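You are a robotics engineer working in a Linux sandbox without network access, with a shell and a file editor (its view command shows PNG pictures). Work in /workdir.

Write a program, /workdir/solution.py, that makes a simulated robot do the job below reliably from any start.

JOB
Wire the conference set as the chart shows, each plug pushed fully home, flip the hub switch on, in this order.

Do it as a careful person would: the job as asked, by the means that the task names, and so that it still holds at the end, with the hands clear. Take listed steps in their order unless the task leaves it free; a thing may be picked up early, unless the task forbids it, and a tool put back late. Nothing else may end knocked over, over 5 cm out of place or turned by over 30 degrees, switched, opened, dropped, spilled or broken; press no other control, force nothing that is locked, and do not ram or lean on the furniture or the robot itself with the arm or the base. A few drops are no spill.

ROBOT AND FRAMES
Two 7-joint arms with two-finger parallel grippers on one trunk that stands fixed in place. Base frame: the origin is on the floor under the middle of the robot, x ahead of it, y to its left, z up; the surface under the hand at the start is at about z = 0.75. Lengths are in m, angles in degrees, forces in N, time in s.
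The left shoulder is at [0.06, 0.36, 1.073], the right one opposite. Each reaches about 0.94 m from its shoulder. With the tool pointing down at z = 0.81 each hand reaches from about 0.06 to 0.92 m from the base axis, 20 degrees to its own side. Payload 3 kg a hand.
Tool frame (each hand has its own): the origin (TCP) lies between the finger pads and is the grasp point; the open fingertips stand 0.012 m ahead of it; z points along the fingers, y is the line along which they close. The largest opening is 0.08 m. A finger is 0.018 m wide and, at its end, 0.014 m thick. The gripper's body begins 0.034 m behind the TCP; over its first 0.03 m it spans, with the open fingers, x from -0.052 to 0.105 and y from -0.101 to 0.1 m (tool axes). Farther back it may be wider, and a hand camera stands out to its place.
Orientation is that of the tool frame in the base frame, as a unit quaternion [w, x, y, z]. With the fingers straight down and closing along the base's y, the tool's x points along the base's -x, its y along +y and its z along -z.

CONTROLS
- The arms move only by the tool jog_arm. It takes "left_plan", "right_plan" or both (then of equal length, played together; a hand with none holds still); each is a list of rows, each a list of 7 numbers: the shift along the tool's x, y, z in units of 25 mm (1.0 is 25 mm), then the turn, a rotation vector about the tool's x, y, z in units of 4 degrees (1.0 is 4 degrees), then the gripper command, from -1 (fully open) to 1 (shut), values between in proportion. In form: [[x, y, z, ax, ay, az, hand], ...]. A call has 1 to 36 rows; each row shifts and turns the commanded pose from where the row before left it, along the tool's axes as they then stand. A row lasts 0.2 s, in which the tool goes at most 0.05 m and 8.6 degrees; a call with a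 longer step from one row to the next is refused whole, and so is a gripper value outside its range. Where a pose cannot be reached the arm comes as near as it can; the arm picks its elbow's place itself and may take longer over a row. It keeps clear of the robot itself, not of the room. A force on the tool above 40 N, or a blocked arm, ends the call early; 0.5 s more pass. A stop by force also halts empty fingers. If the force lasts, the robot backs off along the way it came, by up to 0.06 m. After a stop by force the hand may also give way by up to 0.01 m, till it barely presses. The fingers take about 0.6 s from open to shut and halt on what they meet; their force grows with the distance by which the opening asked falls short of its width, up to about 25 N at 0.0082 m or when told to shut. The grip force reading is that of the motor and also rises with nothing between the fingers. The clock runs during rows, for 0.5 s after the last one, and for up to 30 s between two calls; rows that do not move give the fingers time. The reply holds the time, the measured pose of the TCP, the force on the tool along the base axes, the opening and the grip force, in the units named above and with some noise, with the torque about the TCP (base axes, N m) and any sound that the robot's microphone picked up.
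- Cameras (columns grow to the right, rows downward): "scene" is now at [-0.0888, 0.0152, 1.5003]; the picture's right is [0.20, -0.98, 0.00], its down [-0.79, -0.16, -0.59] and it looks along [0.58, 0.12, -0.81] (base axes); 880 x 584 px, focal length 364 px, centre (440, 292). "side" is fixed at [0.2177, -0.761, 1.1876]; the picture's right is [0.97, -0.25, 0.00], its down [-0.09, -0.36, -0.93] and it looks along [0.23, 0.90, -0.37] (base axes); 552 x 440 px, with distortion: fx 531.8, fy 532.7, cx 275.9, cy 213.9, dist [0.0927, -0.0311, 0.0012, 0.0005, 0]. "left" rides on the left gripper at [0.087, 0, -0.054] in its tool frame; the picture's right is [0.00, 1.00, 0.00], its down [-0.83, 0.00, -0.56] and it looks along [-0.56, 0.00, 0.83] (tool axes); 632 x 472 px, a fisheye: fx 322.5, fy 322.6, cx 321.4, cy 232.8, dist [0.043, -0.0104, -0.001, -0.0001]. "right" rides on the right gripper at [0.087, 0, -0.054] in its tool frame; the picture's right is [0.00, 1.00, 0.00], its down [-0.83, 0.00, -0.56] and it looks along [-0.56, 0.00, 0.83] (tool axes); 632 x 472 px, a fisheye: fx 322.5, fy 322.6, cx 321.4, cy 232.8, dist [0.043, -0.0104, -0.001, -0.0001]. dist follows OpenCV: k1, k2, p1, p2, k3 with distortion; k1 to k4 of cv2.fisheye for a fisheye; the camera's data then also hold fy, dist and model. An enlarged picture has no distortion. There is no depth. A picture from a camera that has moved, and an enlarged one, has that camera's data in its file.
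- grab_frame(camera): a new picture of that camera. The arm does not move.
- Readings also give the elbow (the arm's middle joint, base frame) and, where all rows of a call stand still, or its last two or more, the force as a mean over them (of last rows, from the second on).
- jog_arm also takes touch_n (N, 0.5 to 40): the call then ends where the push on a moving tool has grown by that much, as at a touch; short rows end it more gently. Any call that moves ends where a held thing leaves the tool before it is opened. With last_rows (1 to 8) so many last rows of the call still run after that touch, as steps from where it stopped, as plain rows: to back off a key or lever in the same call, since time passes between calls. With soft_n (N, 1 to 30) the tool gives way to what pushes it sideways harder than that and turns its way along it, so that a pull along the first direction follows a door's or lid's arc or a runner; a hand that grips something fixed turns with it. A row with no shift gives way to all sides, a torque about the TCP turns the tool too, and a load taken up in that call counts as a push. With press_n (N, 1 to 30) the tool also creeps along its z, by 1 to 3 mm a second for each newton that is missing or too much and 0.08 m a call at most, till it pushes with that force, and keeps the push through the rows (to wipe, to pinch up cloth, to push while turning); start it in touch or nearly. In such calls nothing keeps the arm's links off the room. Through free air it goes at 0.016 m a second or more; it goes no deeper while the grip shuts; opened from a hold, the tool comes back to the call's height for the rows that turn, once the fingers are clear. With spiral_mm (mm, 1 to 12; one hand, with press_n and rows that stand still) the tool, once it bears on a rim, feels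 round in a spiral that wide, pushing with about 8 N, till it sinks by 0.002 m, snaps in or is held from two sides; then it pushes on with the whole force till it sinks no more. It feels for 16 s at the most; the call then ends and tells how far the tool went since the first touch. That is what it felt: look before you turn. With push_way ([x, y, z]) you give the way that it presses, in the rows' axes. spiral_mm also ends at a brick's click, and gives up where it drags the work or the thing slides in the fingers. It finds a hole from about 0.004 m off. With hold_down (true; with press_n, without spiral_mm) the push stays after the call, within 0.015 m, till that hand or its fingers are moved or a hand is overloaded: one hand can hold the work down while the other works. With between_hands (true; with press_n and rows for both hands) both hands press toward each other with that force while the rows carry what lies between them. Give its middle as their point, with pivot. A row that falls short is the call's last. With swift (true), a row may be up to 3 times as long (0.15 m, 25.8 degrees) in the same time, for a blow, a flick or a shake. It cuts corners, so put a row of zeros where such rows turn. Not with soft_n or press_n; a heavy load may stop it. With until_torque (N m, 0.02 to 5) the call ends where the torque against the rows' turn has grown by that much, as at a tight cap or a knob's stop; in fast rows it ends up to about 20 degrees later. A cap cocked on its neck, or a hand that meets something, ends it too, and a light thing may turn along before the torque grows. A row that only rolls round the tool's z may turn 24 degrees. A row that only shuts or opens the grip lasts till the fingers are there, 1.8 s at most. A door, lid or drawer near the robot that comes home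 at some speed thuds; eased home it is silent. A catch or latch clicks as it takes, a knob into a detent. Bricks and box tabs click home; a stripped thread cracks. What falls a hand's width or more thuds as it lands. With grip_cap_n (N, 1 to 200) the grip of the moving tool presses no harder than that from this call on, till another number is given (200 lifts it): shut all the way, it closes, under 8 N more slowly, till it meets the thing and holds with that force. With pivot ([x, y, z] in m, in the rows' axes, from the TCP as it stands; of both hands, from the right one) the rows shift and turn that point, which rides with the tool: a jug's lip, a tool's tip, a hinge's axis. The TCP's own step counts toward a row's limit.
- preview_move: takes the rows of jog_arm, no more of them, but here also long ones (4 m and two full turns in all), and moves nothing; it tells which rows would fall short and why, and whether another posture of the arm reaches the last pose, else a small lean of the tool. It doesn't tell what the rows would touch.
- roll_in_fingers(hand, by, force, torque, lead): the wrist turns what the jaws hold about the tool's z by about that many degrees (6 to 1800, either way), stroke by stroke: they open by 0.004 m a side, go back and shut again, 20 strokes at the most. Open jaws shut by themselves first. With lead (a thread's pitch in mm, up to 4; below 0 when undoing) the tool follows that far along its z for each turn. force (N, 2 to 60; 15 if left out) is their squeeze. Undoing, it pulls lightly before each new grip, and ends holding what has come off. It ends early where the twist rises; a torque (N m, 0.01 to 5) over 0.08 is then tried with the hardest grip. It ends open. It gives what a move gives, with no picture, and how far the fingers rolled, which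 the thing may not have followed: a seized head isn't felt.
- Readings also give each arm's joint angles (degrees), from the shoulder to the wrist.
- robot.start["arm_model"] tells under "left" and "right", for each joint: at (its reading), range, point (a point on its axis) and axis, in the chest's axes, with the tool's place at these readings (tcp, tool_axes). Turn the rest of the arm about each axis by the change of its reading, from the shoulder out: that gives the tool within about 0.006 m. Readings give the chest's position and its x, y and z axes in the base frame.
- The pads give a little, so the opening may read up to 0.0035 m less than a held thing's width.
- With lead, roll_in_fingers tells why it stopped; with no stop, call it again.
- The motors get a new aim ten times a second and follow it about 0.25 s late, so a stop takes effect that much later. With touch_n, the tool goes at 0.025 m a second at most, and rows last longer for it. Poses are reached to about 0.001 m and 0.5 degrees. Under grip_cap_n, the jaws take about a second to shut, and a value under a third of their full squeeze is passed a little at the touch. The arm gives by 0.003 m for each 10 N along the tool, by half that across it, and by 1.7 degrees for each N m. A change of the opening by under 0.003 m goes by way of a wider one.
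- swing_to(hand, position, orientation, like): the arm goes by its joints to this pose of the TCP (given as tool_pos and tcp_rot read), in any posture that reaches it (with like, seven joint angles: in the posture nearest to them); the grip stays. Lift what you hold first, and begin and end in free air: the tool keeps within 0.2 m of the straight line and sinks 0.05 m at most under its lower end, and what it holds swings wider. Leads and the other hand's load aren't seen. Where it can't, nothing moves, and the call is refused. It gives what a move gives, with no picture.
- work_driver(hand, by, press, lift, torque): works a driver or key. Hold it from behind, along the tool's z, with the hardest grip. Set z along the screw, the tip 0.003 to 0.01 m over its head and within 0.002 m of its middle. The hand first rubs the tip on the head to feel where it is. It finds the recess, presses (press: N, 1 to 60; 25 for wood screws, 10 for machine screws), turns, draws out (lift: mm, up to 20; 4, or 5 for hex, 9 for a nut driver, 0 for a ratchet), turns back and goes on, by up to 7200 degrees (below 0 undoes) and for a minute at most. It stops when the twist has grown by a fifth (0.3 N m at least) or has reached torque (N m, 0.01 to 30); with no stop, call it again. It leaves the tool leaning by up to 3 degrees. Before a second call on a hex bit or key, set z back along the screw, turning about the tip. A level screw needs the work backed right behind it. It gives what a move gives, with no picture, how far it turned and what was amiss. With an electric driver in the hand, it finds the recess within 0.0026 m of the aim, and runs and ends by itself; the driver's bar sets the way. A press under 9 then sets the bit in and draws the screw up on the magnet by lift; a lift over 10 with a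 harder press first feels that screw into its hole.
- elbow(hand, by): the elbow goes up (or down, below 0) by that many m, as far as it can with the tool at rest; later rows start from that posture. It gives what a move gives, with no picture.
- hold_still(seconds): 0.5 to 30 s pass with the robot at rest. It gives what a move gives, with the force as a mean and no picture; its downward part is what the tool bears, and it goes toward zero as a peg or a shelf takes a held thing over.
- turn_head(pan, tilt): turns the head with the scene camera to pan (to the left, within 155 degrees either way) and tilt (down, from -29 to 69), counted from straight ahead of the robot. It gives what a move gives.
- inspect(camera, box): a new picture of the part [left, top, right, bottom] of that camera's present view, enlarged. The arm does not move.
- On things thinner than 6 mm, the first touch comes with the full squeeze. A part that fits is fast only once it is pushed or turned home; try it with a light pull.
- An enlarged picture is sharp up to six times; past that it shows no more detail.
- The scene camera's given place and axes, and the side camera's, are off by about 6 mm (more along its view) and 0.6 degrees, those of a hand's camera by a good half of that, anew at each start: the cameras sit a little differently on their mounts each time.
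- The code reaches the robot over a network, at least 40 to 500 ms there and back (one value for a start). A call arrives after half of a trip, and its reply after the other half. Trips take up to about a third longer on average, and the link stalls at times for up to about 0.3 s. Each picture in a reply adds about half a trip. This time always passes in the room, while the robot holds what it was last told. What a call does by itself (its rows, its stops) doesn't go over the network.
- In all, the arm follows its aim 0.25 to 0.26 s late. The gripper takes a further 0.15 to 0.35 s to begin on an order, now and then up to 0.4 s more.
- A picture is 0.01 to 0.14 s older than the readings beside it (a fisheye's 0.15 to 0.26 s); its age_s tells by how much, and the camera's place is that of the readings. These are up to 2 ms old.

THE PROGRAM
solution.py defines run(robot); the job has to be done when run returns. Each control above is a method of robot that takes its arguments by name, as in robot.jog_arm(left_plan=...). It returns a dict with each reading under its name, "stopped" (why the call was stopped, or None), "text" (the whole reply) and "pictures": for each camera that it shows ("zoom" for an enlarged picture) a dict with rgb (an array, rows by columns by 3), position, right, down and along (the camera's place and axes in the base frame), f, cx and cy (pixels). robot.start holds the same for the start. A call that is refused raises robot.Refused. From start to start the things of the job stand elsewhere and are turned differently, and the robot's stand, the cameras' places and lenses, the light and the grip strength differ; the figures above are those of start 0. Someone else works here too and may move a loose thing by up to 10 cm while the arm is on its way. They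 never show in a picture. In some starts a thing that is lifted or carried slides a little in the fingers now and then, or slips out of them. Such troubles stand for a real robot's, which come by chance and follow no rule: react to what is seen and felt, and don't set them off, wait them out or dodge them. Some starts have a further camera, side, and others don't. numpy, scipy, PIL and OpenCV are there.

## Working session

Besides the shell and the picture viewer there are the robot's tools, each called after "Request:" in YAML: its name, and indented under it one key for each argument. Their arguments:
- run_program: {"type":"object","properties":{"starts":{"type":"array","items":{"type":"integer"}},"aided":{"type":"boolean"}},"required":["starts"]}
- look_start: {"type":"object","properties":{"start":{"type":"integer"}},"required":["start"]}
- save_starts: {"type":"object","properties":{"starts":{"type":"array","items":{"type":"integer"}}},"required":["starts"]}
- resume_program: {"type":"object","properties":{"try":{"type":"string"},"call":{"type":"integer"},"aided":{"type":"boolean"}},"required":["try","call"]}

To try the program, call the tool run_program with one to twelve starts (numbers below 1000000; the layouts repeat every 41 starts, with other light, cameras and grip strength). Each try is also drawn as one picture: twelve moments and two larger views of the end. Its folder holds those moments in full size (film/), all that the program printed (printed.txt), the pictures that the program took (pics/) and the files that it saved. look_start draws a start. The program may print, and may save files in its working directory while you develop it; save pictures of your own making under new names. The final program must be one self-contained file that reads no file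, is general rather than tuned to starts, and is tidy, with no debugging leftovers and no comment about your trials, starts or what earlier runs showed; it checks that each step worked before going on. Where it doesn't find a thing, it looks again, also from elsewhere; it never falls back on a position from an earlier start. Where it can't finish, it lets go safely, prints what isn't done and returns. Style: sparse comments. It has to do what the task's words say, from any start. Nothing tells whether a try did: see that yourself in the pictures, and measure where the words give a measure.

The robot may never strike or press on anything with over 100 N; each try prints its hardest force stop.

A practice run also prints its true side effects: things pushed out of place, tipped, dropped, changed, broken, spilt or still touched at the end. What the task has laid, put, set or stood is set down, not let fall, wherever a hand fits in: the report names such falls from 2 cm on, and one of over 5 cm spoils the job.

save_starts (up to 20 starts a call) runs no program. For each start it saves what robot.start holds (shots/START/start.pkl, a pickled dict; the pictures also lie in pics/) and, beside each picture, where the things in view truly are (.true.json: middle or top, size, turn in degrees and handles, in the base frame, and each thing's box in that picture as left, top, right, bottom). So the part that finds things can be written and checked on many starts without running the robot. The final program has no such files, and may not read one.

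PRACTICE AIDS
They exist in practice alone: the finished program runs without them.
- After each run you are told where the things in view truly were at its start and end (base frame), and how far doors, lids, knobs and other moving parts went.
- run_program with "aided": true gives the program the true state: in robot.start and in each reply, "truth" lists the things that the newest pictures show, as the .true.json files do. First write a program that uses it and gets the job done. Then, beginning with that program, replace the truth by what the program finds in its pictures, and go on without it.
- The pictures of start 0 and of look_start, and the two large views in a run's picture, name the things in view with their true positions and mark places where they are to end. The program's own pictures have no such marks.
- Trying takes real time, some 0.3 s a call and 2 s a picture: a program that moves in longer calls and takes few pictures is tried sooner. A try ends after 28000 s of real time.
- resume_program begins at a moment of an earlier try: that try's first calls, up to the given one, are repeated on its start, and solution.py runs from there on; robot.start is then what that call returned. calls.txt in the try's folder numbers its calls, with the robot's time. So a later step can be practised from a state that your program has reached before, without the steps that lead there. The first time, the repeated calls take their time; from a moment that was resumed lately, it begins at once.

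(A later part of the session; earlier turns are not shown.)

```bash
cd /workdir && sed -n 1101,1500p solution.py
```

```text
    seat = socket.point - HOLDS[pitch] * heading(socket.yaw) + 9 * MM * UP
    out = stretch(arm, seat, socket.yaw, pitch)
    own, others = (clearance(pushed, seat, tool_axes(socket.yaw, pitch), 0.01, near=near) for near in (0.05, 0.27))
    if out > REACH or own < MM:
        return np.inf
    return 2 * out + 3 * ramp(others, 6 * MM, 0) + 3 * ramp(others, 0, -20 * MM)


def grip_poses(bench, arm, colour, plug, end):
    """Cost and grip for each way of setting the fingers on a plug that the room allows."""
    kind = KINDS[colour]
    uses = [(8, None, pitch, HOLDS[pitch]) for pitch in (0, 8, 20)] + [(9, None, pitch, NOSE_HOLD) for pitch in (0, 14)]
    uses += [(seating_cost(bench, arm, colour, end, pitch), bench.socket(colour, end), pitch, behind)
             for pitch, behind in HOLDS.items() if end]
    turns = [(0, 10)] + [(turn, 7) for turn in (0, -10, 10, -20, 20)]
    for (cost, goal, pitch, behind), (turn, spare), roll in product(uses, turns, (0, -8, 8)):
        # Rolled fingers don't square a flat plug, so it would jam.
        if cost == np.inf or pitch + plug.tilt > max(HOLDS) or roll and goal and len(kind.hole) == 2:
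            continue
        yaw, slant, cant = wrap(plug.yaw + turn), np.radians(abs(turn)), np.sin(np.radians(abs(roll)))
        width = (kind.width + spare + 18 * np.sin(slant)) / np.cos(slant) * MM
        upright = frame(yaw, plug.tilt, roll)
        axes = upright @ tool_axes(0, pitch)
        middle = (at_height(plug.point, arm.table + kind.height / 2 * MM) + raised_by(plug.tilt)
                  + (HALF_BODY - behind) * frame(plug.yaw, plug.tilt)[:, 0])
        above = (arm.table + tip_depth(pitch + plug.tilt) + (width / 2 + 0.01) * cant - middle[2]) / upright[2, 2]
        place = middle + above * upright[:, 2]
        out = stretch(arm, place, yaw, pitch + plug.tilt)
        if out < REACH and (gap := clearance(bench, place, axes, width)) > 0:
            hold = np.array([-behind, 0, above - kind.width / 2 * MM * cant])
            yield (cost + pitch / 15 + abs(turn) / 8 + abs(roll) / 4 - spare / 4 + 4 * ramp(gap, 8 * MM, -2 * MM) + out,
                   Grip(arm, colour, goal, place, axes, pitch, width, hold, (goal is None, pitch, turn)))


def tip_depth(pitch):
    """How far the fingertips stand below the tool's origin."""
    return (12.3 * np.cos(np.radians(pitch)) + 8 * abs(np.sin(np.radians(pitch)))) * MM


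def best_grip(bench, arms, colour, plug, end, tried, strands=NO_POINTS, bodies=NO_POINTS):
    """The cheapest grip that catches no other strand; None if there is none."""
    options = [(cost + snag + 2.5 * tried[grip.style] + 2 * tried[grip.socket is None], grip)
               for arm in arms for cost, grip in grip_poses(bench, arm, colour, plug, end)
               if (snag := snagging(grip, strands, bodies)) < SNAGGED]
    postures, best, least = {}, None, np.inf
    for cost, grip in sorted(options, key=lambda option: option[0]):
        if cost > least:
            break
        if (grip.arm, grip.style) not in postures:
            postures[grip.arm, grip.style] = grip.arm.linkage.easiest_posture(route(bench, grip), bench.wall)
        strain, posture = postures[grip.arm, grip.style]
        if cost + strain < least:
            best, least = grip._replace(posture=posture), cost + strain
    return best


def nearer_arm(bench, arms, socket):
    return arms[int(socket.point[1] < bench.middle + 0.12)]


def boot_grip(bench, arms, colour, end):
    """The most upright grip behind a seated plug that leaves the hand room to push it."""
    socket, width = bench.socket(colour, end), (KINDS[colour].width + 7) * MM
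    arm = nearer_arm(bench, arms, socket)
    for pitch in (0, 8, 14, 20, 25):
        hold = np.array([-42 - pitch / 6, 0, 3]) * MM
        place = at_height(socket.point, arm.table + SOCKET_HEIGHT) + frame(socket.yaw) @ hold
        axes = tool_axes(socket.yaw, pitch)
        if clearance(bench, place + [8 * MM, 0, 0], axes, width, plugs=False) > 2 * MM or pitch == 25:
            strain, posture = arm.linkage.easiest_posture(from_above([(place, axes)]), bench.wall)
            if strain < np.inf:
                return Grip(arm, colour, socket, place, axes, pitch, width, hold, None, posture)
    return None


def block_goal(bench):
    """Where the power block is set down: beside the last device, and far enough forward to leave the hand room."""
    edge = max((origin + box_corners(*box) @ axes.T)[:, 1].max() for origin, axes, box in bench.solids())
    left = max(edge + BLOCK_SIZE[1] / 2 + 0.015, bench.middle + 0.385)
    return backed_off(bench, np.array([0.55, left, TABLE + BLOCK_SIZE[2]]), tool_axes(0, -12))


def pairings(bench, colour):
    """The open ends with their plugs, best first, so that the lead neither crosses itself nor covers its other plug."""
    ends, plugs = bench.open_ends(colour), bench.loose[colour]
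    if len(ends) == 1 or len(plugs) == 1:
        return [(end, plugs[0]) for end in ends]
    ends.sort(key=lambda end: bench.socket(colour, end).point[1])
    plugs = sorted(plugs, key=lambda plug: plug.point[1])
    spans = [side * (bench.socket(colour, end).point[1] - other.point[1])
             for side, end, other in zip((-1, 1), ends, plugs[::-1])]
    first = np.argmin(spans) if min(spans) > 0.06 else np.argmax(spans)
    return [(ends[i], plugs[i]) for i in (first, 1 - first) if i == first or spans[i] > 0.02]


def crowding(bench, colours, points):
    """From 0 where fingers have room around these points to 1 where one of these leads lies on them."""
    taken = np.any([bench.cables[colour] for colour in colours], axis=0)
    if not taken.any():
        return np.zeros(points.shape[:-1])
    return on_grid(ramp(ndimage.distance_transform_edt(~taken) * BENCH_CELL, 0.04, 0), bench.grid, points)


def free_spot(bench, grip, wanted):
    """A place near the wanted one where a held plug can lie with room for the fingers."""
    spots = box_corners(np.arange(0.39, 0.481, 0.01), wanted[1] + np.arange(-0.08, 0.081, 0.01), [TABLE])
    bodies = spots[:, None] + np.outer([-0.01, 0, 0.01], heading(0))
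    costs = 0.3 * crowding(bench, KINDS.keys() - {grip.colour}, bodies).mean(1)
    costs += np.linalg.norm((spots - wanted)[:, :2], axis=1)
    costs += [stretch(grip.arm, spot, 0, grip.pitch) > REACH or spot[1] > bench.wall - 0.12 for spot in spots]
    return spots[costs.argmin()]


CABLE_OPENING = 14 * MM
# Where a lowered plug comes to lie, from the place where it first touches the table.
LANDING = box_corners((-0.055, -0.04, -0.025), (-0.01, 0.01), [0])


def fit_cable(view, colour, guess):
    """Refines the place and heading of a stretch of cable."""
    grid = level_grid(guess.point, 0, 0.045, 0.045, MM)
    share = lead_shares(view, grid, MM)[colour]
    ridge, found = np.r_[-1, -1, 0, 0, 0, 2, 2, 2, 0, 0, 0, -1, -1] / 6, []
    for yaw in guess.yaw + np.arange(-24, 25, 3):
        strip = level_grid(guess.point, yaw, 0.012, 0.02, MM)
        scores = ndimage.correlate1d(on_grid(share, grid, strip).mean(0), ridge)
        found.append(Sighting(strip[len(strip) // 2, scores.argmax()], yaw, scores.max()))
    return max(found, key=lambda cable: cable.score)


def cable_grips(bench, colour, tried):
    """For each free stretch: cost, place with its heading toward the plug that would hang lowest, and that drop."""
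    line, whole = bench.lines[colour], len(bench.open_ends(colour)) == 2
    others = [points for other, points in bench.lines.items() if other != colour]
    # Plugs that lie too close for a finger between them would land so again if they hung level.
    plugs = [plug.point for plug in bench.loose[colour]]
    stagger = 0.075 if len(plugs) == 2 and np.linalg.norm(plugs[0] - plugs[1]) < 0.045 else 0
    for i in range(12, len(line) - 12, 2):
        near, far, yaw = i * TRACE_STEP, (len(line) - i) * TRACE_STEP, bearing(line[i - 2] - line[i + 2])
        along, aside, _ = np.abs((np.vstack(others + [line[:i - 10], line[i + 10:]]) - line[i]) @ frame(yaw)).T
        gap = np.maximum(along - 9 * MM, aside - CABLE_OPENING / 2 - 14 * MM).min()
        seen = on_grid(bench.shares[colour], bench.grid, line[i - 1:i + 2]).min() > 0.2
        if gap > 0 and seen and (whole or near < 0.2):
            uneven = abs(near - far) - stagger
            cost = 12 * (max(uneven, -6 * uneven) if whole else near) + 4 * ramp(gap, 9 * MM, 0)
            cost += 3 * sum(np.linalg.norm((place - line[i])[:2]) < 0.025 for place in tried)
            hang = (max(near, far) if whole else near) + max(LEAD_LENGTH - near - far, 0) / 2
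            yield cost, Sighting(line[i], yaw + 180 * (whole and far > near), 1.0), hang


def lay_path(table, spot, way, long, short):
    """Down and back from over a spot with both strands taut, so that they lie straight and drop off the fingers."""
    spot, back = at_height(spot, table + 0.018), -heading(way)
    arc = [spot + (long - short + (short - 0.02) * np.sin(angle)) * back + short * np.cos(angle) * UP
           for angle in np.linspace(0, np.arccos(0.042 / short), 6)]
    return [spot + (long + 0.035) * UP, spot + (long + 0.005) * UP] + arc


def tether(bench, colour, point, hang):
    """The point, drawn toward a lead's seated plug till the cable from there to the hand is slack."""
    for end in set(ENDS) - set(bench.open_ends(colour)):
        out = point - bench.socket(colour, end).point + [0.04, 0, 0]
        radius = np.sqrt(max((LEAD_LENGTH - 0.06 - hang) ** 2 - out[2] ** 2, 0.1 ** 2))
        point = point - at_height(out, 0) * max(1 - radius / np.hypot(*out[:2]), 0)
    return point


def lay_spots(bench, colour, landing, ways):
    """For each heading, costs and places for laying a lead down with room where its plugs may land (from the place)."""
    wanted = np.mean([(bench.socket(colour, end) or bench.hub).point[1] for end in bench.open_ends(colour)])
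    options = box_corners(np.arange(0.37, 0.511, 0.02), bench.middle + np.arange(-0.4, 0.391, 0.015), ways)
    spots, turns = options * [1, 1, 0] + TABLE * UP, options[:, 2]
    points = spots[:, None] + landing @ Rotation.from_rotvec(np.outer(-turns, UP), degrees=True).as_matrix()
    crowd, ahead = crowding(bench, KINDS.keys() - {colour}, points), points[..., 0]
    costs = 4 * (crowd.mean(1) + crowd.max(1)) + 3 * np.abs(points[..., 1].mean(1) - wanted) + np.abs(turns) / 45
    costs += 5 * ramp(ahead.min(1), 0.44, 0.3) ** 2 + 3 * ramp(ahead.max(1) + np.abs(turns) * MM, 0.51, 0.56)
    costs += 10 * ramp(np.abs(points[..., 1] - bench.middle).max(1), 0.38, 0.42)
    order = [i for i in costs.argsort() if ahead[i].min() > 0.3]
    return {way: [(costs[i], spots[i]) for i in order if turns[i] == way][:60] for way in ways}


def has_room(bench, arm, place, yaw):
    return (CRAMPED < stretch(arm, place, yaw, 0) < REACH
            and clearance(bench, place, tool_axes(yaw), CABLE_OPENING) > 4 * MM)


def clears_trunk(arm, place):
    """An arm that reaches across close before the trunk can't get down to the table."""
    return -arm.sign * bearing(place - arm.shoulder) < 72.5


def draw_path(bench, arm, colour, place, axes, hang, above):
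    """Up and away from the plugs, so that they slide out from under other leads, but never past the table's edge."""
    line = bench.lines[colour]
    hanging = line if len(bench.open_ends(colour)) == 2 else line[:int(hang / TRACE_STEP)]
    away = 0.2 * hang * heading(bearing(place - hanging.mean(0)))
    path = [(place, axes)]
    for share, nearest in ((0.3, FRONT_EDGE + 0.04), (0.9, FRONT_EDGE + 0.08)):
        point = place + away + share * np.array([0, np.clip(above[1] - place[1], -hang / 3, hang / 3), hang])
        point[0] = np.clip(point[0], nearest, 0.47)
        while stretch(arm, point, 0, 0) < CRAMPED:
            point[0] += 0.01
        path.append((backed_off(bench, tether(bench, colour, point, hang), axes), axes))
    return path


def tows(bench, arm, colour, cable, hang, yaw):
    """Cost and tow for each heading in which a hand that takes the cable so can lay the lead down."""
    place = at_height(cable.point, arm.table + tip_depth(0))
    if not (has_room(bench, arm, place, yaw) and clears_trunk(arm, place)):
        return
    facing, ahead, short, landing = cable.yaw, 0.03, hang, LANDING
    if len(bench.open_ends(colour)) == 2:
        side = np.copysign(1, (place - bench.lines[colour].mean(0)) @ heading(cable.yaw + 90))
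        facing, ahead, short = cable.yaw - 90 * side, 0, np.clip(LEAD_LENGTH - hang, 0.06, hang)
        lag = hang - short
        shifts = (0, 0.033 - 0.14 * lag), (lag, -0.03 - 0.1 * lag), (lag, -0.042 - 0.45 * lag)
        landing = np.vstack([LANDING + [-back, left * side, 0] for back, left in shifts])
    ways = [way for way in range(-90, 91, 15) if abs(yaw + wrap(way - facing)) < 150]
    for way, spots in lay_spots(bench, colour, landing, ways).items():
        turned = yaw + wrap(way - facing)
        axes = tool_axes(turned)
        for cost, spot in spots:
            above, *lay = lay_path(arm.table, spot - ahead * heading(way), way, hang, short)
            if (bench.on_table(lay[-1] + [0.025, 0, 0]) and np.allclose(tether(bench, colour, above, hang), above)
                    and all(has_room(bench, arm, point, turned) for point in (lay[-1], lay[1], above))):
                draw = draw_path(bench, arm, colour, place, tool_axes(yaw), hang, above) + [(above, axes)]
                yield cost + abs(turned - yaw) / 90, Tow(arm, cable, draw, [(point, axes) for point in lay])
                break


def best_tow(bench, arms, colour, tried):
    best, least = None, np.inf
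    for grip_cost, cable, hang in sorted(cable_grips(bench, colour, tried), key=lambda option: option[0]):
        options = [(grip_cost + cost, tow) for arm, turn in product(arms, (0, 180)) if grip_cost < least - 1.5
                   for cost, tow in tows(bench, arm, colour, cable, hang, wrap(cable.yaw + turn))]
        for cost, tow in sorted(options, key=lambda option: option[0]):
            if cost < least - 0.5:
                strain, posture = tow.arm.linkage.easiest_posture(from_above(tow.draw + tow.lay), bench.wall)
                if cost + strain < least:
                    best, least = tow._replace(posture=posture), cost + strain
    return best


def hoist_paths(bench, grip):
    """Paths that lift a lead clear of the others by a held plug, and that lower it into a loop on top of them."""
    arm, axes = grip.arm, tool_axes(0, grip.pitch)
    goal, top = (grip.socket or bench.hub).point[1], LEAD_LENGTH + 0.03
    spots = lay_spots(bench, grip.colour, np.vstack([LANDING + [0, left, 0] for left in (-0.02, 0.02)]), [0])[0]
    spot = at_height(min(spots, key=lambda option: option[0] + 5 * (abs(option[1][1] - goal) < 0.06))[1], arm.table)
    side = np.copysign(1, goal - spot[1])
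    draw = [np.array([0.44, arm.aim[1], arm.table + top / 2]), spot + [0.05, 0, top]]
    lay = spot + [(0.05, 0, top - 0.04), (-0.08, 0, top - 0.19), (-0.08, 0.09 * side, top - 0.3),
                  (0, 0.11 * side, 0.08)]
    return [[(backed_off(bench, np.maximum(point, [0.39, -1, 0]), axes), axes) for point in path]
            for path in (draw, lay)]


SWITCH_PLACE = np.array([36, -54, 32]) * MM
SWITCH_TRAVEL = 12 * MM


def find_slider(view, hub):
    """Middle of the hub's orange slider."""
    grid = level_grid(hub.point + frame(hub.yaw) @ SWITCH_PLACE, hub.yaw, 0.035, 0.04, 0.4 * MM)
    red, green, blue = np.moveaxis(view.sample(grid, 0.4 * MM), -1, 0)
    labels, count = ndimage.label((red > 1.3 * green) & (green > 1.5 * blue) & (green > 0.28 * red) & view.shows(grid))
    sizes = np.bincount(labels.ravel())[1:]
    return grid[labels == 1 + sizes.argmax()].mean(0) if count and sizes.max() > 300 else None


ORDER = ("red", "black", "white", "green", "blue")
TRIES = 10
ROUNDS = 3
HOVER = 0.08
# How a held plug may be off: its nose up, in degrees, and to the left, in mm.
FEELS = [(0, 0), (5, 0), (10, 0), (-4.5, 0), (15, 0), (0, 2.2), (0, -2.2)]
REST_POSTURE = np.array([0, -30, 0, 127, 0, 84, 0])


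class Job:
    def __init__(self, robot):
        self.robot = robot
        self.arms = [Arm(robot, "left"), Arm(robot, "right")]
        self.bench = Bench(robot)
        self.grips_tried, self.cables_tried = Counter(), []
        self.snapped, self.missed, self.loose = set(), set(), []
        self.switched_on = False

    def other(self, arm):
        return self.arms[arm is self.arms[0]]

    def rise(self, arm):
        if arm.aim[2] < SAFE_HEIGHT - 0.01:
            arm.go(at_height(arm.aim, SAFE_HEIGHT), step=0.048)

    def rest_place(self, arm):
        return np.array([0.45, self.bench.middle + 0.35 * arm.sign, 1.22])

    def rest(self, arm):
        """Takes an empty hand up, out of the head camera's view and the other arm's way."""
        if np.linalg.norm(arm.aim - self.rest_place(arm)) > 0.03:
            self.rise(arm)
            arm.swing(self.rest_place(arm), tool_axes(), REST_POSTURE)

    def make_room(self, arm, path):
        """Takes a resting hand farther off if the other one's path comes near it."""
        place = self.rest_place(arm)
        if min(abs(point[1] - place[1]) for point, _ in path) < 0.25 and np.linalg.norm(arm.aim - place) < 0.03:
            farther = [0.15, 0, 0.15] if arm.side == "left" else [0.05, -0.15, 0.15]
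            arm.swing(place + farther, tool_axes(), REST_POSTURE)

    def look(self):
        for arm in sorted(self.arms, key=lambda arm: arm.aim[2]):
            self.rest(arm)
        self.bench.look()

    def hand_view(self, arm):
        return arm.look(np.array([0.48, self.bench.middle + 0.2 * arm.sign, TABLE]), 0.27)

    def look_until(self, found):
        """Looks with each hand's camera from two places, till found() holds."""
        for x, arm in product((0.45, 0.38), self.arms):
            if found():
                break
            arm.go([x, self.bench.middle + 0.2 * arm.sign, 1.1], still=2)
            self.bench.read(self.hand_view(arm))
            self.rest(arm)
        return found()

    def prepare(self):
        for arm in self.arms:
            self.rest(arm)
            arm.set_width(0.03)
            arm.calibrate() or arm.calibrate()
        self.bench.look()
        if self.bench.hub:
            self.bench.align([self.hand_view(arm) for arm in self.arms])
        return self.look_until(lambda: self.bench.hub)

    def hover(self, arm, path, posture, width):
        """Brings the empty hand over the start of a path, in a posture that suits all of it."""
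        self.make_room(self.other(arm), path)
        here = [(arm.aim, arm.aim_axes), (path[1][0] + HOVER * UP, path[1][1])]
        if arm.aim[2] < SAFE_HEIGHT - 0.01 and arm.linkage.ease(arm.joints, here + path[1:], self.bench.wall) > EASY:
            return True
        self.rise(arm)
        return arm.swing(*path[0], posture) and arm.follow(here[1:], width=width, step=0.048, still=1)

    def set_fingers(self, arm, place, axes, width, feel):
        """Brings the open fingers down to a place, or on to the table; tells how far above the place they ended."""
        if not arm.follow([(place + up * MM * UP, axes) for up in (50, 26, 21, 18, 16)], width, 0.025):
            return np.inf
        heights = np.r_[4, 3, 2, np.arange(1.2, -8 if feel else 1, -0.5)] * MM + place[2]
        touched = not arm.follow([(at_height(arm.aim, z), axes) for z in heights], step=0.003, touch_n=3)
        short = arm.position[2] - place[2]
        if touched:
            if feel and not arm.felt_table and abs(short) < 2 * MM:
                arm.table, arm.felt_table = arm.table + short, True
            arm.shift(0.3 * MM * UP)
        return short

    def pick_up(self, colour, plug, end):
        """Takes hold of a plug, if it can for that end's socket, and lifts it; None if the hand stays empty."""
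        bench, kind = self.bench, KINDS[colour]
        grip = None if dangles(bench, plug) else best_grip(bench, self.arms, colour, plug, end, self.grips_tried)
        if grip is None or not self.hover(grip.arm, route(bench, grip), grip.posture, grip.width):
            return None
        arm = grip.arm
        guess = plug._replace(point=at_height(plug.point, arm.table + kind.height / 2 * MM))
        view = arm.look(guess.point - 0.008 * heading(plug.yaw), 0.065)
        plug = fit_plug(view, colour, guess)
        if plug.score < 0.3:
            return None
        drift = plug.point - guess.point
        strands = find_strands(bench, view, colour, plug, drift)
        grip = best_grip(bench, [arm], colour, plug, end, self.grips_tried, strands, find_bodies(bench, plug, drift))
        if grip is None:
            return None
        if rests_on_strand(plug, strands) and not self.grips_tried:
            grip = grip._replace(socket=None)
        self.grips_tried.update([grip.style, grip.socket is None])
        feel = not (arm.felt_table or plug.tilt or grip.pitch > 10 or abs(grip.axes[2, 1]) > 0.01)
        if (self.hover(arm, route(bench, grip), grip.posture, grip.width)
                and self.set_fingers(arm, grip.place, grip.axes, grip.width, feel) < (7 - grip.pitch / 6) * MM):
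            arm.set_width(0)
            if self.holds(grip):
                middle = arm.table + (kind.height + max(self.excess(grip), 0)) / 2 * MM
                raised = arm.position[2] - grip.place[2] - (middle - guess.point[2])
                grip = grip._replace(place=arm.position, hold=grip.hold + raised * UP)
                arm.follow(lift_path(bench, grip), step=0.02)
                return grip
        self.release(arm, grip.width)
        return None

    def release(self, arm, width):
        """Opens a little, and wide once over the other strands, so that nothing stays caught between the fingers."""
        if arm.width == 0:
            arm.set_width(width)
            arm.shift(0.02 * UP, step=0.01)
```

```bash
cd /workdir && sed -n 1501,1842p solution.py
```

```text
            if clearance(self.bench, arm.aim, arm.aim_axes, 0.055) > 0:
                arm.set_width(0.055)
        arm.shift(0.03 * UP, step=0.02)

    def excess(self, grip):
        """By how many mm the thing between the fingers is wider than the plug."""
        return grip.arm.opening / MM + 0.8 - KINDS[grip.colour].width

    def holds(self, grip):
        """A plug with a round pin may also be held by its edges."""
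        return -1.7 < self.excess(grip) < (5 if len(KINDS[grip.colour].hole) == 1 else 1.1)

    def lay_down(self, grip, wanted):
        """Sets a held plug down on a free spot."""
        arm, spot, axes = grip.arm, free_spot(self.bench, grip, wanted), tool_axes(0, grip.pitch)
        arm.follow([(at_height(spot, CARRY_HEIGHT), axes), (at_height(spot, arm.table + 0.035), axes)], step=0.02)
        arm.go(at_height(arm.aim, arm.table + tip_depth(grip.pitch) + MM), step=0.003, touch_n=3)
        self.release(arm, grip.width)

    def pull_out(self, colour):
        """Draws a lead out from among the others by its cable and lays it down on top; tells whether that worked."""
        tow = best_tow(self.bench, self.arms, colour, self.cables_tried)
        if tow is None:
            return False
        arm, (place, axes) = tow.arm, tow.draw[0]
        self.cables_tried.append(place)
        if not self.hover(arm, from_above(tow.draw + tow.lay), tow.posture, CABLE_OPENING):
            return False
        guess = tow.cable._replace(point=at_height(place, arm.table + 2 * MM))
        cable = fit_cable(arm.look(guess.point, 0.05), colour, guess)
        if cable.score < 0.25:
            return False
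        place, axes = at_height(cable.point, place[2]), frame(cable.yaw - guess.yaw) @ axes
        done = False
        if self.set_fingers(arm, place, axes, CABLE_OPENING, True) < 6 * MM:
            arm.set_width(0)
            if 1.5 * MM < arm.opening < 5 * MM:
                done = arm.follow(tow.draw[1:], step=0.005, touch_n=4) and arm.follow(tow.lay, step=0.012)
                if not done and arm.opening > 1.5 * MM:
                    arm.go(place + 0.05 * UP, axes, step=0.005, touch_n=4)
            if arm.aim[2] > place[2] + 0.015:
                arm.set_width(0.07)
        self.release(arm, CABLE_OPENING)
        return done

    def sight_socket(self, grip, end):
        """Looks at a socket past the held plug, and from the other side too if the cable is in the way."""
        arm, guess = grip.arm, self.bench.socket(grip.colour, end)
        best = guess = guess._replace(point=at_height(guess.point, arm.table + SOCKET_HEIGHT), score=0)
        side = near_side(self.bench, grip, guess)
        for side, radius in ((side, 0.06), (-side, 0.08)):
            if best.score > 0.94 or not arm.follow(sight_path(self.bench, grip, guess, side), step=0.025, still=1):
                break
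            socket = find_socket(arm.look(guess.point, radius), grip.colour, guess, radius / 3)
            if socket and socket.score > best.score:
                self.bench.set_socket(grip.colour, end, best := socket)
        return best if best.score else None

    def push_in(self, grip, socket, feels):
        """Pushes the plug at its socket, for each way that it may be off; gives the grip with which the pin went in."""
        arm, way, lead_in = grip.arm, heading(socket.yaw), entry_path(grip, socket)[:-1]
        arm.snapped = False
        for trial in (skewed(grip, *feel) for feel in feels):
            place, axes = entry_path(trial, socket)[-1]
            if not arm.close_in(lead_in + [(place, axes)], way):
                break
            lead_in, stroke = [], [(place + far * way, axes) for far in (MM, self.bench.rear + 0.02 - place[0])]
            arm.follow(stroke, step=0.002, touch_n=15 if len(feels) == 1 else 8)
            if len(feels) == 1 or self.pin_is_in(arm):
                self.rock(trial, (3, 6, 7))
                if self.pin_is_in(arm):
                    return trial
                break
        arm.shift(-(KINDS[grip.colour].pin + 8) * MM * heading(arm.yaw), step=0.005)
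        arm.go(arm.aim + 0.04 * UP - 0.01 * way, tool_axes(socket.yaw, grip.pitch), step=0.02)
        return None

    def rock(self, grip, leans):
        """Frees a jammed plug by rocking it under a steady push, till it snaps in."""
        arm = grip.arm
        for lean in leans:
            if not arm.snapped and arm.opening > 2 * MM:
                arm.press(rocking_path(arm.aim, arm.aim_axes, arm.aim - frame(arm.yaw) @ grip.hold, arm.yaw, lean), 14)

    def pin_is_in(self, arm):
        """A plug that is in its socket can't rise without the device."""
        if arm.snapped:
            return True
        place = arm.aim
        free = arm.shift(6 * MM * UP - MM * heading(arm.yaw), step=0.0015, still=3, touch_n=6) and arm.force[2] > -1.6
        arm.go(place, step=0.003)
        return not free

    def let_go(self, arm, colour):
        arm.set_width((KINDS[colour].width + 7) * MM)
        arm.follow(exit_path(arm.aim, arm.aim_axes), step=0.03)

    def hoist(self, grip):
        draw, lay = hoist_paths(self.bench, grip)
        self.make_room(self.other(grip.arm), draw + lay)
        hangs_free = grip.arm.follow(draw, step=0.005, touch_n=4)
        if self.holds(grip):
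            grip.arm.follow(lay if hangs_free else lay[-1:], step=0.012)

    def seat(self, grip, end, feels):
        """Puts the held plug into its socket and lets go of it; tells whether that worked."""
        bench, arm, port = self.bench, grip.arm, (grip.colour, end)
        socket = self.holds(grip) and self.sight_socket(grip, end)
        grip = socket and self.holds(grip) and self.push_in(grip, socket, feels)
        if not grip:
            return False
        way, front = heading(arm.yaw), at_height(arm.position - frame(arm.yaw) @ grip.hold, socket.point[2])
        bench.set_socket(*port, socket._replace(point=front + max((socket.point - front) @ way, 0) * way, yaw=arm.yaw))
        bench.plugged.add(port)
        self.grips_tried.clear()
        self.let_go(arm, grip.colour)
        if arm.snapped:
            self.snapped.add(port)
        else:
            self.snapped.discard(port)
            self.secure(port)
        return True

    def wire_end(self, colour, end, plug, buried):
        """Tries to seat one plug of a lead; tells whether the plug could be picked up."""
        grip = self.pick_up(colour, plug, end)
        if grip is None:
            return False
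        arm = grip.arm
        if buried and self.holds(grip):
            self.hoist(grip)
        # Feeling around may kink the cable, so after a first miss the plug is only gripped anew.
        if grip.socket:
            if self.seat(grip, end, FEELS[:1]) or (colour, end) in self.missed and self.seat(grip, end, FEELS):
                return True
            self.missed.add((colour, end))
        if arm.opening > 2 * MM:
            toward = np.clip(self.bench.socket(colour, end).point[1] - arm.position[1], -0.08, 0.08)
            self.lay_down(grip, np.array([0.46, arm.position[1] + toward, TABLE]))
        return True

    def wire_lead(self, colour):
        """A lead that lies under a wired one, or whose plugs can't be picked up twice running, is pulled out first."""
        bench = self.bench
        self.grips_tried, self.cables_tried = Counter(), []
        buried = colour in bench.unwired() and bool(bench.crossing(colour) - bench.unwired())
        misses = 2 * buried
        for _ in range(TRIES):
            if not bench.open_ends(colour):
                return
            if colour == "black" and colour not in bench.devices:
                self.fetch_block()
            elif not self.look_until(lambda: colour in bench.devices and len(bench.lines[colour])):
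                return
            elif (self.wire_end(colour, *pairings(bench, colour)[-misses], buried) if misses < 2 and bench.loose[colour]
                  else self.pull_out(colour)):
                misses, buried = 0, False
            else:
                misses = (misses + 1) % 4
            self.look()

    def is_home(self, colour, end):
        """Looks down on a seated plug, notes where it is and tells whether its body is up against the device."""
        socket = self.bench.socket(colour, end)
        arm = nearer_arm(self.bench, self.arms, socket)
        socket = socket._replace(point=at_height(socket.point, arm.table + SOCKET_HEIGHT))
        self.rest(self.other(arm))
        self.rise(arm)
        arm.go(at_height(socket.point + [0.04, 0, 0], SAFE_HEIGHT + 0.015), tool_axes(), still=1)
        view = arm.look(socket.point - HALF_BODY * heading(socket.yaw), 0.055)
        plug = fit_seated_plug(view, colour, socket)
        if plug.score < 0.25:
            return False
        front = fit_front(view, plug)
        self.bench.set_socket(colour, end, plug._replace(yaw=(front or plug).yaw))
        return front is not None and np.linalg.norm(front.point - plug.point) < 0.9 * MM

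    def press_home(self, colour, end):
        """Presses a seated plug again by its boot; tells whether it snaps in, or stands firm where it once did."""
        bench = self.bench
        grip = boot_grip(bench, self.arms, colour, end)
        if grip is None or not self.hover(grip.arm, from_above([(grip.place, grip.axes)]), grip.posture, grip.width):
            return False
        arm = grip.arm
        firm = arm.snapped = False
        if self.set_fingers(arm, grip.place, grip.axes, grip.width, False) < 5 * MM:
            arm.set_width(0)
            if arm.opening > 2 * MM:
                firm = not arm.shift((bench.rear - 0.02 - grip.place[0]) * heading(arm.yaw), step=0.0015, touch_n=14)
                self.rock(grip, (2,) if (colour, end) in self.snapped else (3, 5))
            else:
                bench.plugged.discard((colour, end))
        self.let_go(arm, colour)
        return arm.snapped or firm and (colour, end) in self.snapped

    def secure(self, port):
        """Presses a plug that hasn't snapped in or stands off; again if its device turns under the push."""
        for pressed in range(3):
            if port in self.bench.plugged and (self.is_home(*port) and (pressed or port in self.snapped)
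                                               or self.press_home(*port)):
                self.snapped.add(port)
                return True
        return False

    def unfinished(self):
        return [port for port in product(KINDS, ENDS) if port not in self.bench.plugged or port in self.loose]

    def work(self):
        for _ in range(ROUNDS if self.prepare() else 0):
            for colour in ORDER:
                # The black lead is stretched the widest, and would drag along one that lies across it.
                for across in sorted(self.bench.crossing(colour) & self.bench.unwired()) if colour == "black" else ():
                    self.wire_lead(across)
                self.wire_lead(colour)
            ports = sorted(self.bench.plugged, key=lambda port: -self.bench.socket(*port).point[1])
            self.loose = [port for port in ports if not self.secure(port)]
            if not self.unfinished():
                self.switch_on()
                return
            self.look()

    def switch_on(self):
        """Slides the switch over with the outside of a finger, so that the hand keeps off the microphones."""
        arm, hub = self.arms[1], self.bench.hub
        for _ in range(4):
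            axes, right = tool_axes(hub.yaw, 8), heading(hub.yaw - 90)
            above = hub.point + frame(hub.yaw) @ [-0.03, -0.04, 0.12]
            arm.follow([(at_height(above, SAFE_HEIGHT), axes), (above, axes)], width=0.05, still=1)
            view = arm.look(hub.point + frame(hub.yaw) @ SWITCH_PLACE, 0.05)
            slider = find_slider(view, hub)
            if slider is None:
                continue
            if (slider - hub.point) @ right + SWITCH_PLACE[1] > 0.7 * SWITCH_TRAVEL:
                self.switched_on = True
                return
            start = at_height(slider - 0.05 * right - 0.002 * heading(hub.yaw), arm.table + 0.073)
            arm.follow([(start + 0.04 * UP, axes), (start + 0.015 * UP, axes)], step=0.02)
            if arm.go(start, step=0.004, touch_n=4):
                arm.shift((SWITCH_TRAVEL + 0.012) * right, step=0.002, touch_n=5)
                arm.shift(-0.006 * right)
            arm.shift(0.04 * UP, step=0.02)

    def sight_block(self, block):
        arm = self.arms[0]
        arm.go([block.point[0] - 0.03, self.bench.middle + 0.35, TABLE + 0.18], tool_axes(), width=0.08, still=1)
        block = find_block(arm.look(block.point, 0.11), block.point, 0.06, block.yaw + np.arange(-40, 41, 5))
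        return block if block.score > 0.62 else None

    def rake_block(self, block):
        """Draws the power block sideways from beside the chart, where the hand has no room."""
        arm, axes = self.arms[0], tool_axes(-90, 18)
        cos, sin, _ = np.abs(heading(block.yaw))
        corner, side = BLOCK_SIZE[:2] @ [sin, cos] / 2, (BLOCK_SIZE[1] / 2 + 0.018 * sin) / cos
        hook = block.point + [0.004, -min(corner, side) - 0.01, 0.002]
        arm.follow([(block.point + [0, 0.03, 0.08], axes), (block.point + [0.004, -0.01, 0.022], axes)], width=0)
        arm.go(hook + 0.02 * UP, step=0.005, touch_n=5)
        for _ in range(4):
            if arm.go(at_height(arm.aim, hook[2]), step=0.005, touch_n=8):
                break
            arm.shift([0, 1.5 * MM, 0])
        if arm.position[2] < hook[2] + 4 * MM:
            arm.shift([0, self.bench.middle + 0.31 - arm.aim[1], 0], step=0.005, touch_n=20)
        arm.follow([(arm.position - [0, 0.004, 0], axes), (arm.position + 0.07 * UP, axes)])

    def clear_away(self, goal):
        """Moves a plug that lies where the block is to stand; tells whether there was one."""
        for colour, plugs in self.bench.loose.items():
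            for plug in plugs:
                if abs(plug.point[1] - goal[1]) < 0.07 and plug.point[0] > goal[0] - 0.082:
                    self.rest(self.arms[0])
                    if grip := self.pick_up(colour, plug, None):
                        self.lay_down(grip, np.array([goal[0] - 0.11, *plug.point[1:]]))
                    else:
                        self.pull_out(colour)
                    return True
        return False

    def fetch_block(self):
        """Brings the power block from behind the rail, where no plug fits in, to the end of the row."""
        arm, bench = self.arms[0], self.bench
        goal = block_goal(bench)
        middle = np.array([0.72, bench.middle + 0.35, goal[2]])
        view = bench.head_view(self.robot.grab_frame(camera="scene")["pictures"]["scene"], bench.camera_error)
        block = find_block(view, middle, 0.16, np.arange(-60, 61, 5))
        arm.go([0.55, middle[1], TABLE + 0.25])
        block = self.sight_block(block if block.score > 0.55 else Sighting(middle, 0, 0))
        if block and block.point[0] < bench.rear + 0.09:
            front = block.point - BLOCK_SIZE[0] / 2 * heading(block.yaw)
            bench.set_socket("black", "device", block._replace(point=at_height(front, TABLE + SOCKET_HEIGHT)))
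            return
        if not block or self.clear_away(goal):
            return
        if block.point[1] < bench.middle + 0.335:
            self.rake_block(block)
            block = self.sight_block(block._replace(point=block.point + [0, 0.04, 0]))
        if not block or block.point[1] < bench.middle + 0.335:
            return
        axes = tool_axes(block.yaw, -12)
        arm.close_in([(block.point + 0.07 * UP, axes), (block.point + 0.022 * UP, axes)], -UP)
        arm.follow([(block.point + 0.02 * UP, axes), (block.point - 0.006 * UP, axes)], step=0.004, touch_n=6)
        if arm.position[2] < block.point[2] + 2 * MM:
            arm.set_width(0)
            if abs(arm.opening - BLOCK_SIZE[1]) < 3 * MM:
                self.carry_block(goal)
            else:
                arm.set_width(0.08)

    def carry_block(self, goal):
        """Carries the block over the row and sets it down, farther forward if it meets something."""
        arm, axes, height = self.arms[0], tool_axes(0, -12), goal[2] + 0.09
        if not arm.follow([(at_height(arm.aim, height), arm.aim_axes), (at_height(goal + [0.19, 0, 0], height), axes),
                           (at_height(goal, height), axes)], step=0.012) and arm.opening < 0.06:
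            return
        for spot in goal - np.outer([0, 0.02, 0.04], heading(0)):
            heights = np.r_[height, goal[2] + np.arange(10, -20, -2) * MM]
            arm.go(at_height(arm.aim, height), step=0.012)
            arm.follow([(at_height(spot, z), axes) for z in heights], step=0.005, touch_n=4)
            if arm.position[2] < goal[2] + 0.015:
                break
        arm.set_width(0.08)

    def finish(self):
        for arm in self.arms:
            if arm.width == 0 and arm.opening > 2 * MM:
                arm.go(at_height(arm.aim, arm.table + 0.013), step=0.005, touch_n=3)
                arm.set_width(min(arm.opening + 0.008, 0.08))
            self.rest(arm)

    def report(self):
        left = [f"{colour} lead at the {end}" for colour, end in self.unfinished()]
        left += [] if self.switched_on else ["hub switch"]
        print("Not done: " + ", ".join(left) if left else "All ten plugs are home and the hub is switched on.")


def run(robot):
    job = Job(robot)
    for step in (job.work, job.finish):
        try:
            step()
        except Exception as error:
            print("Had to stop:", repr(error))
    job.report()
```

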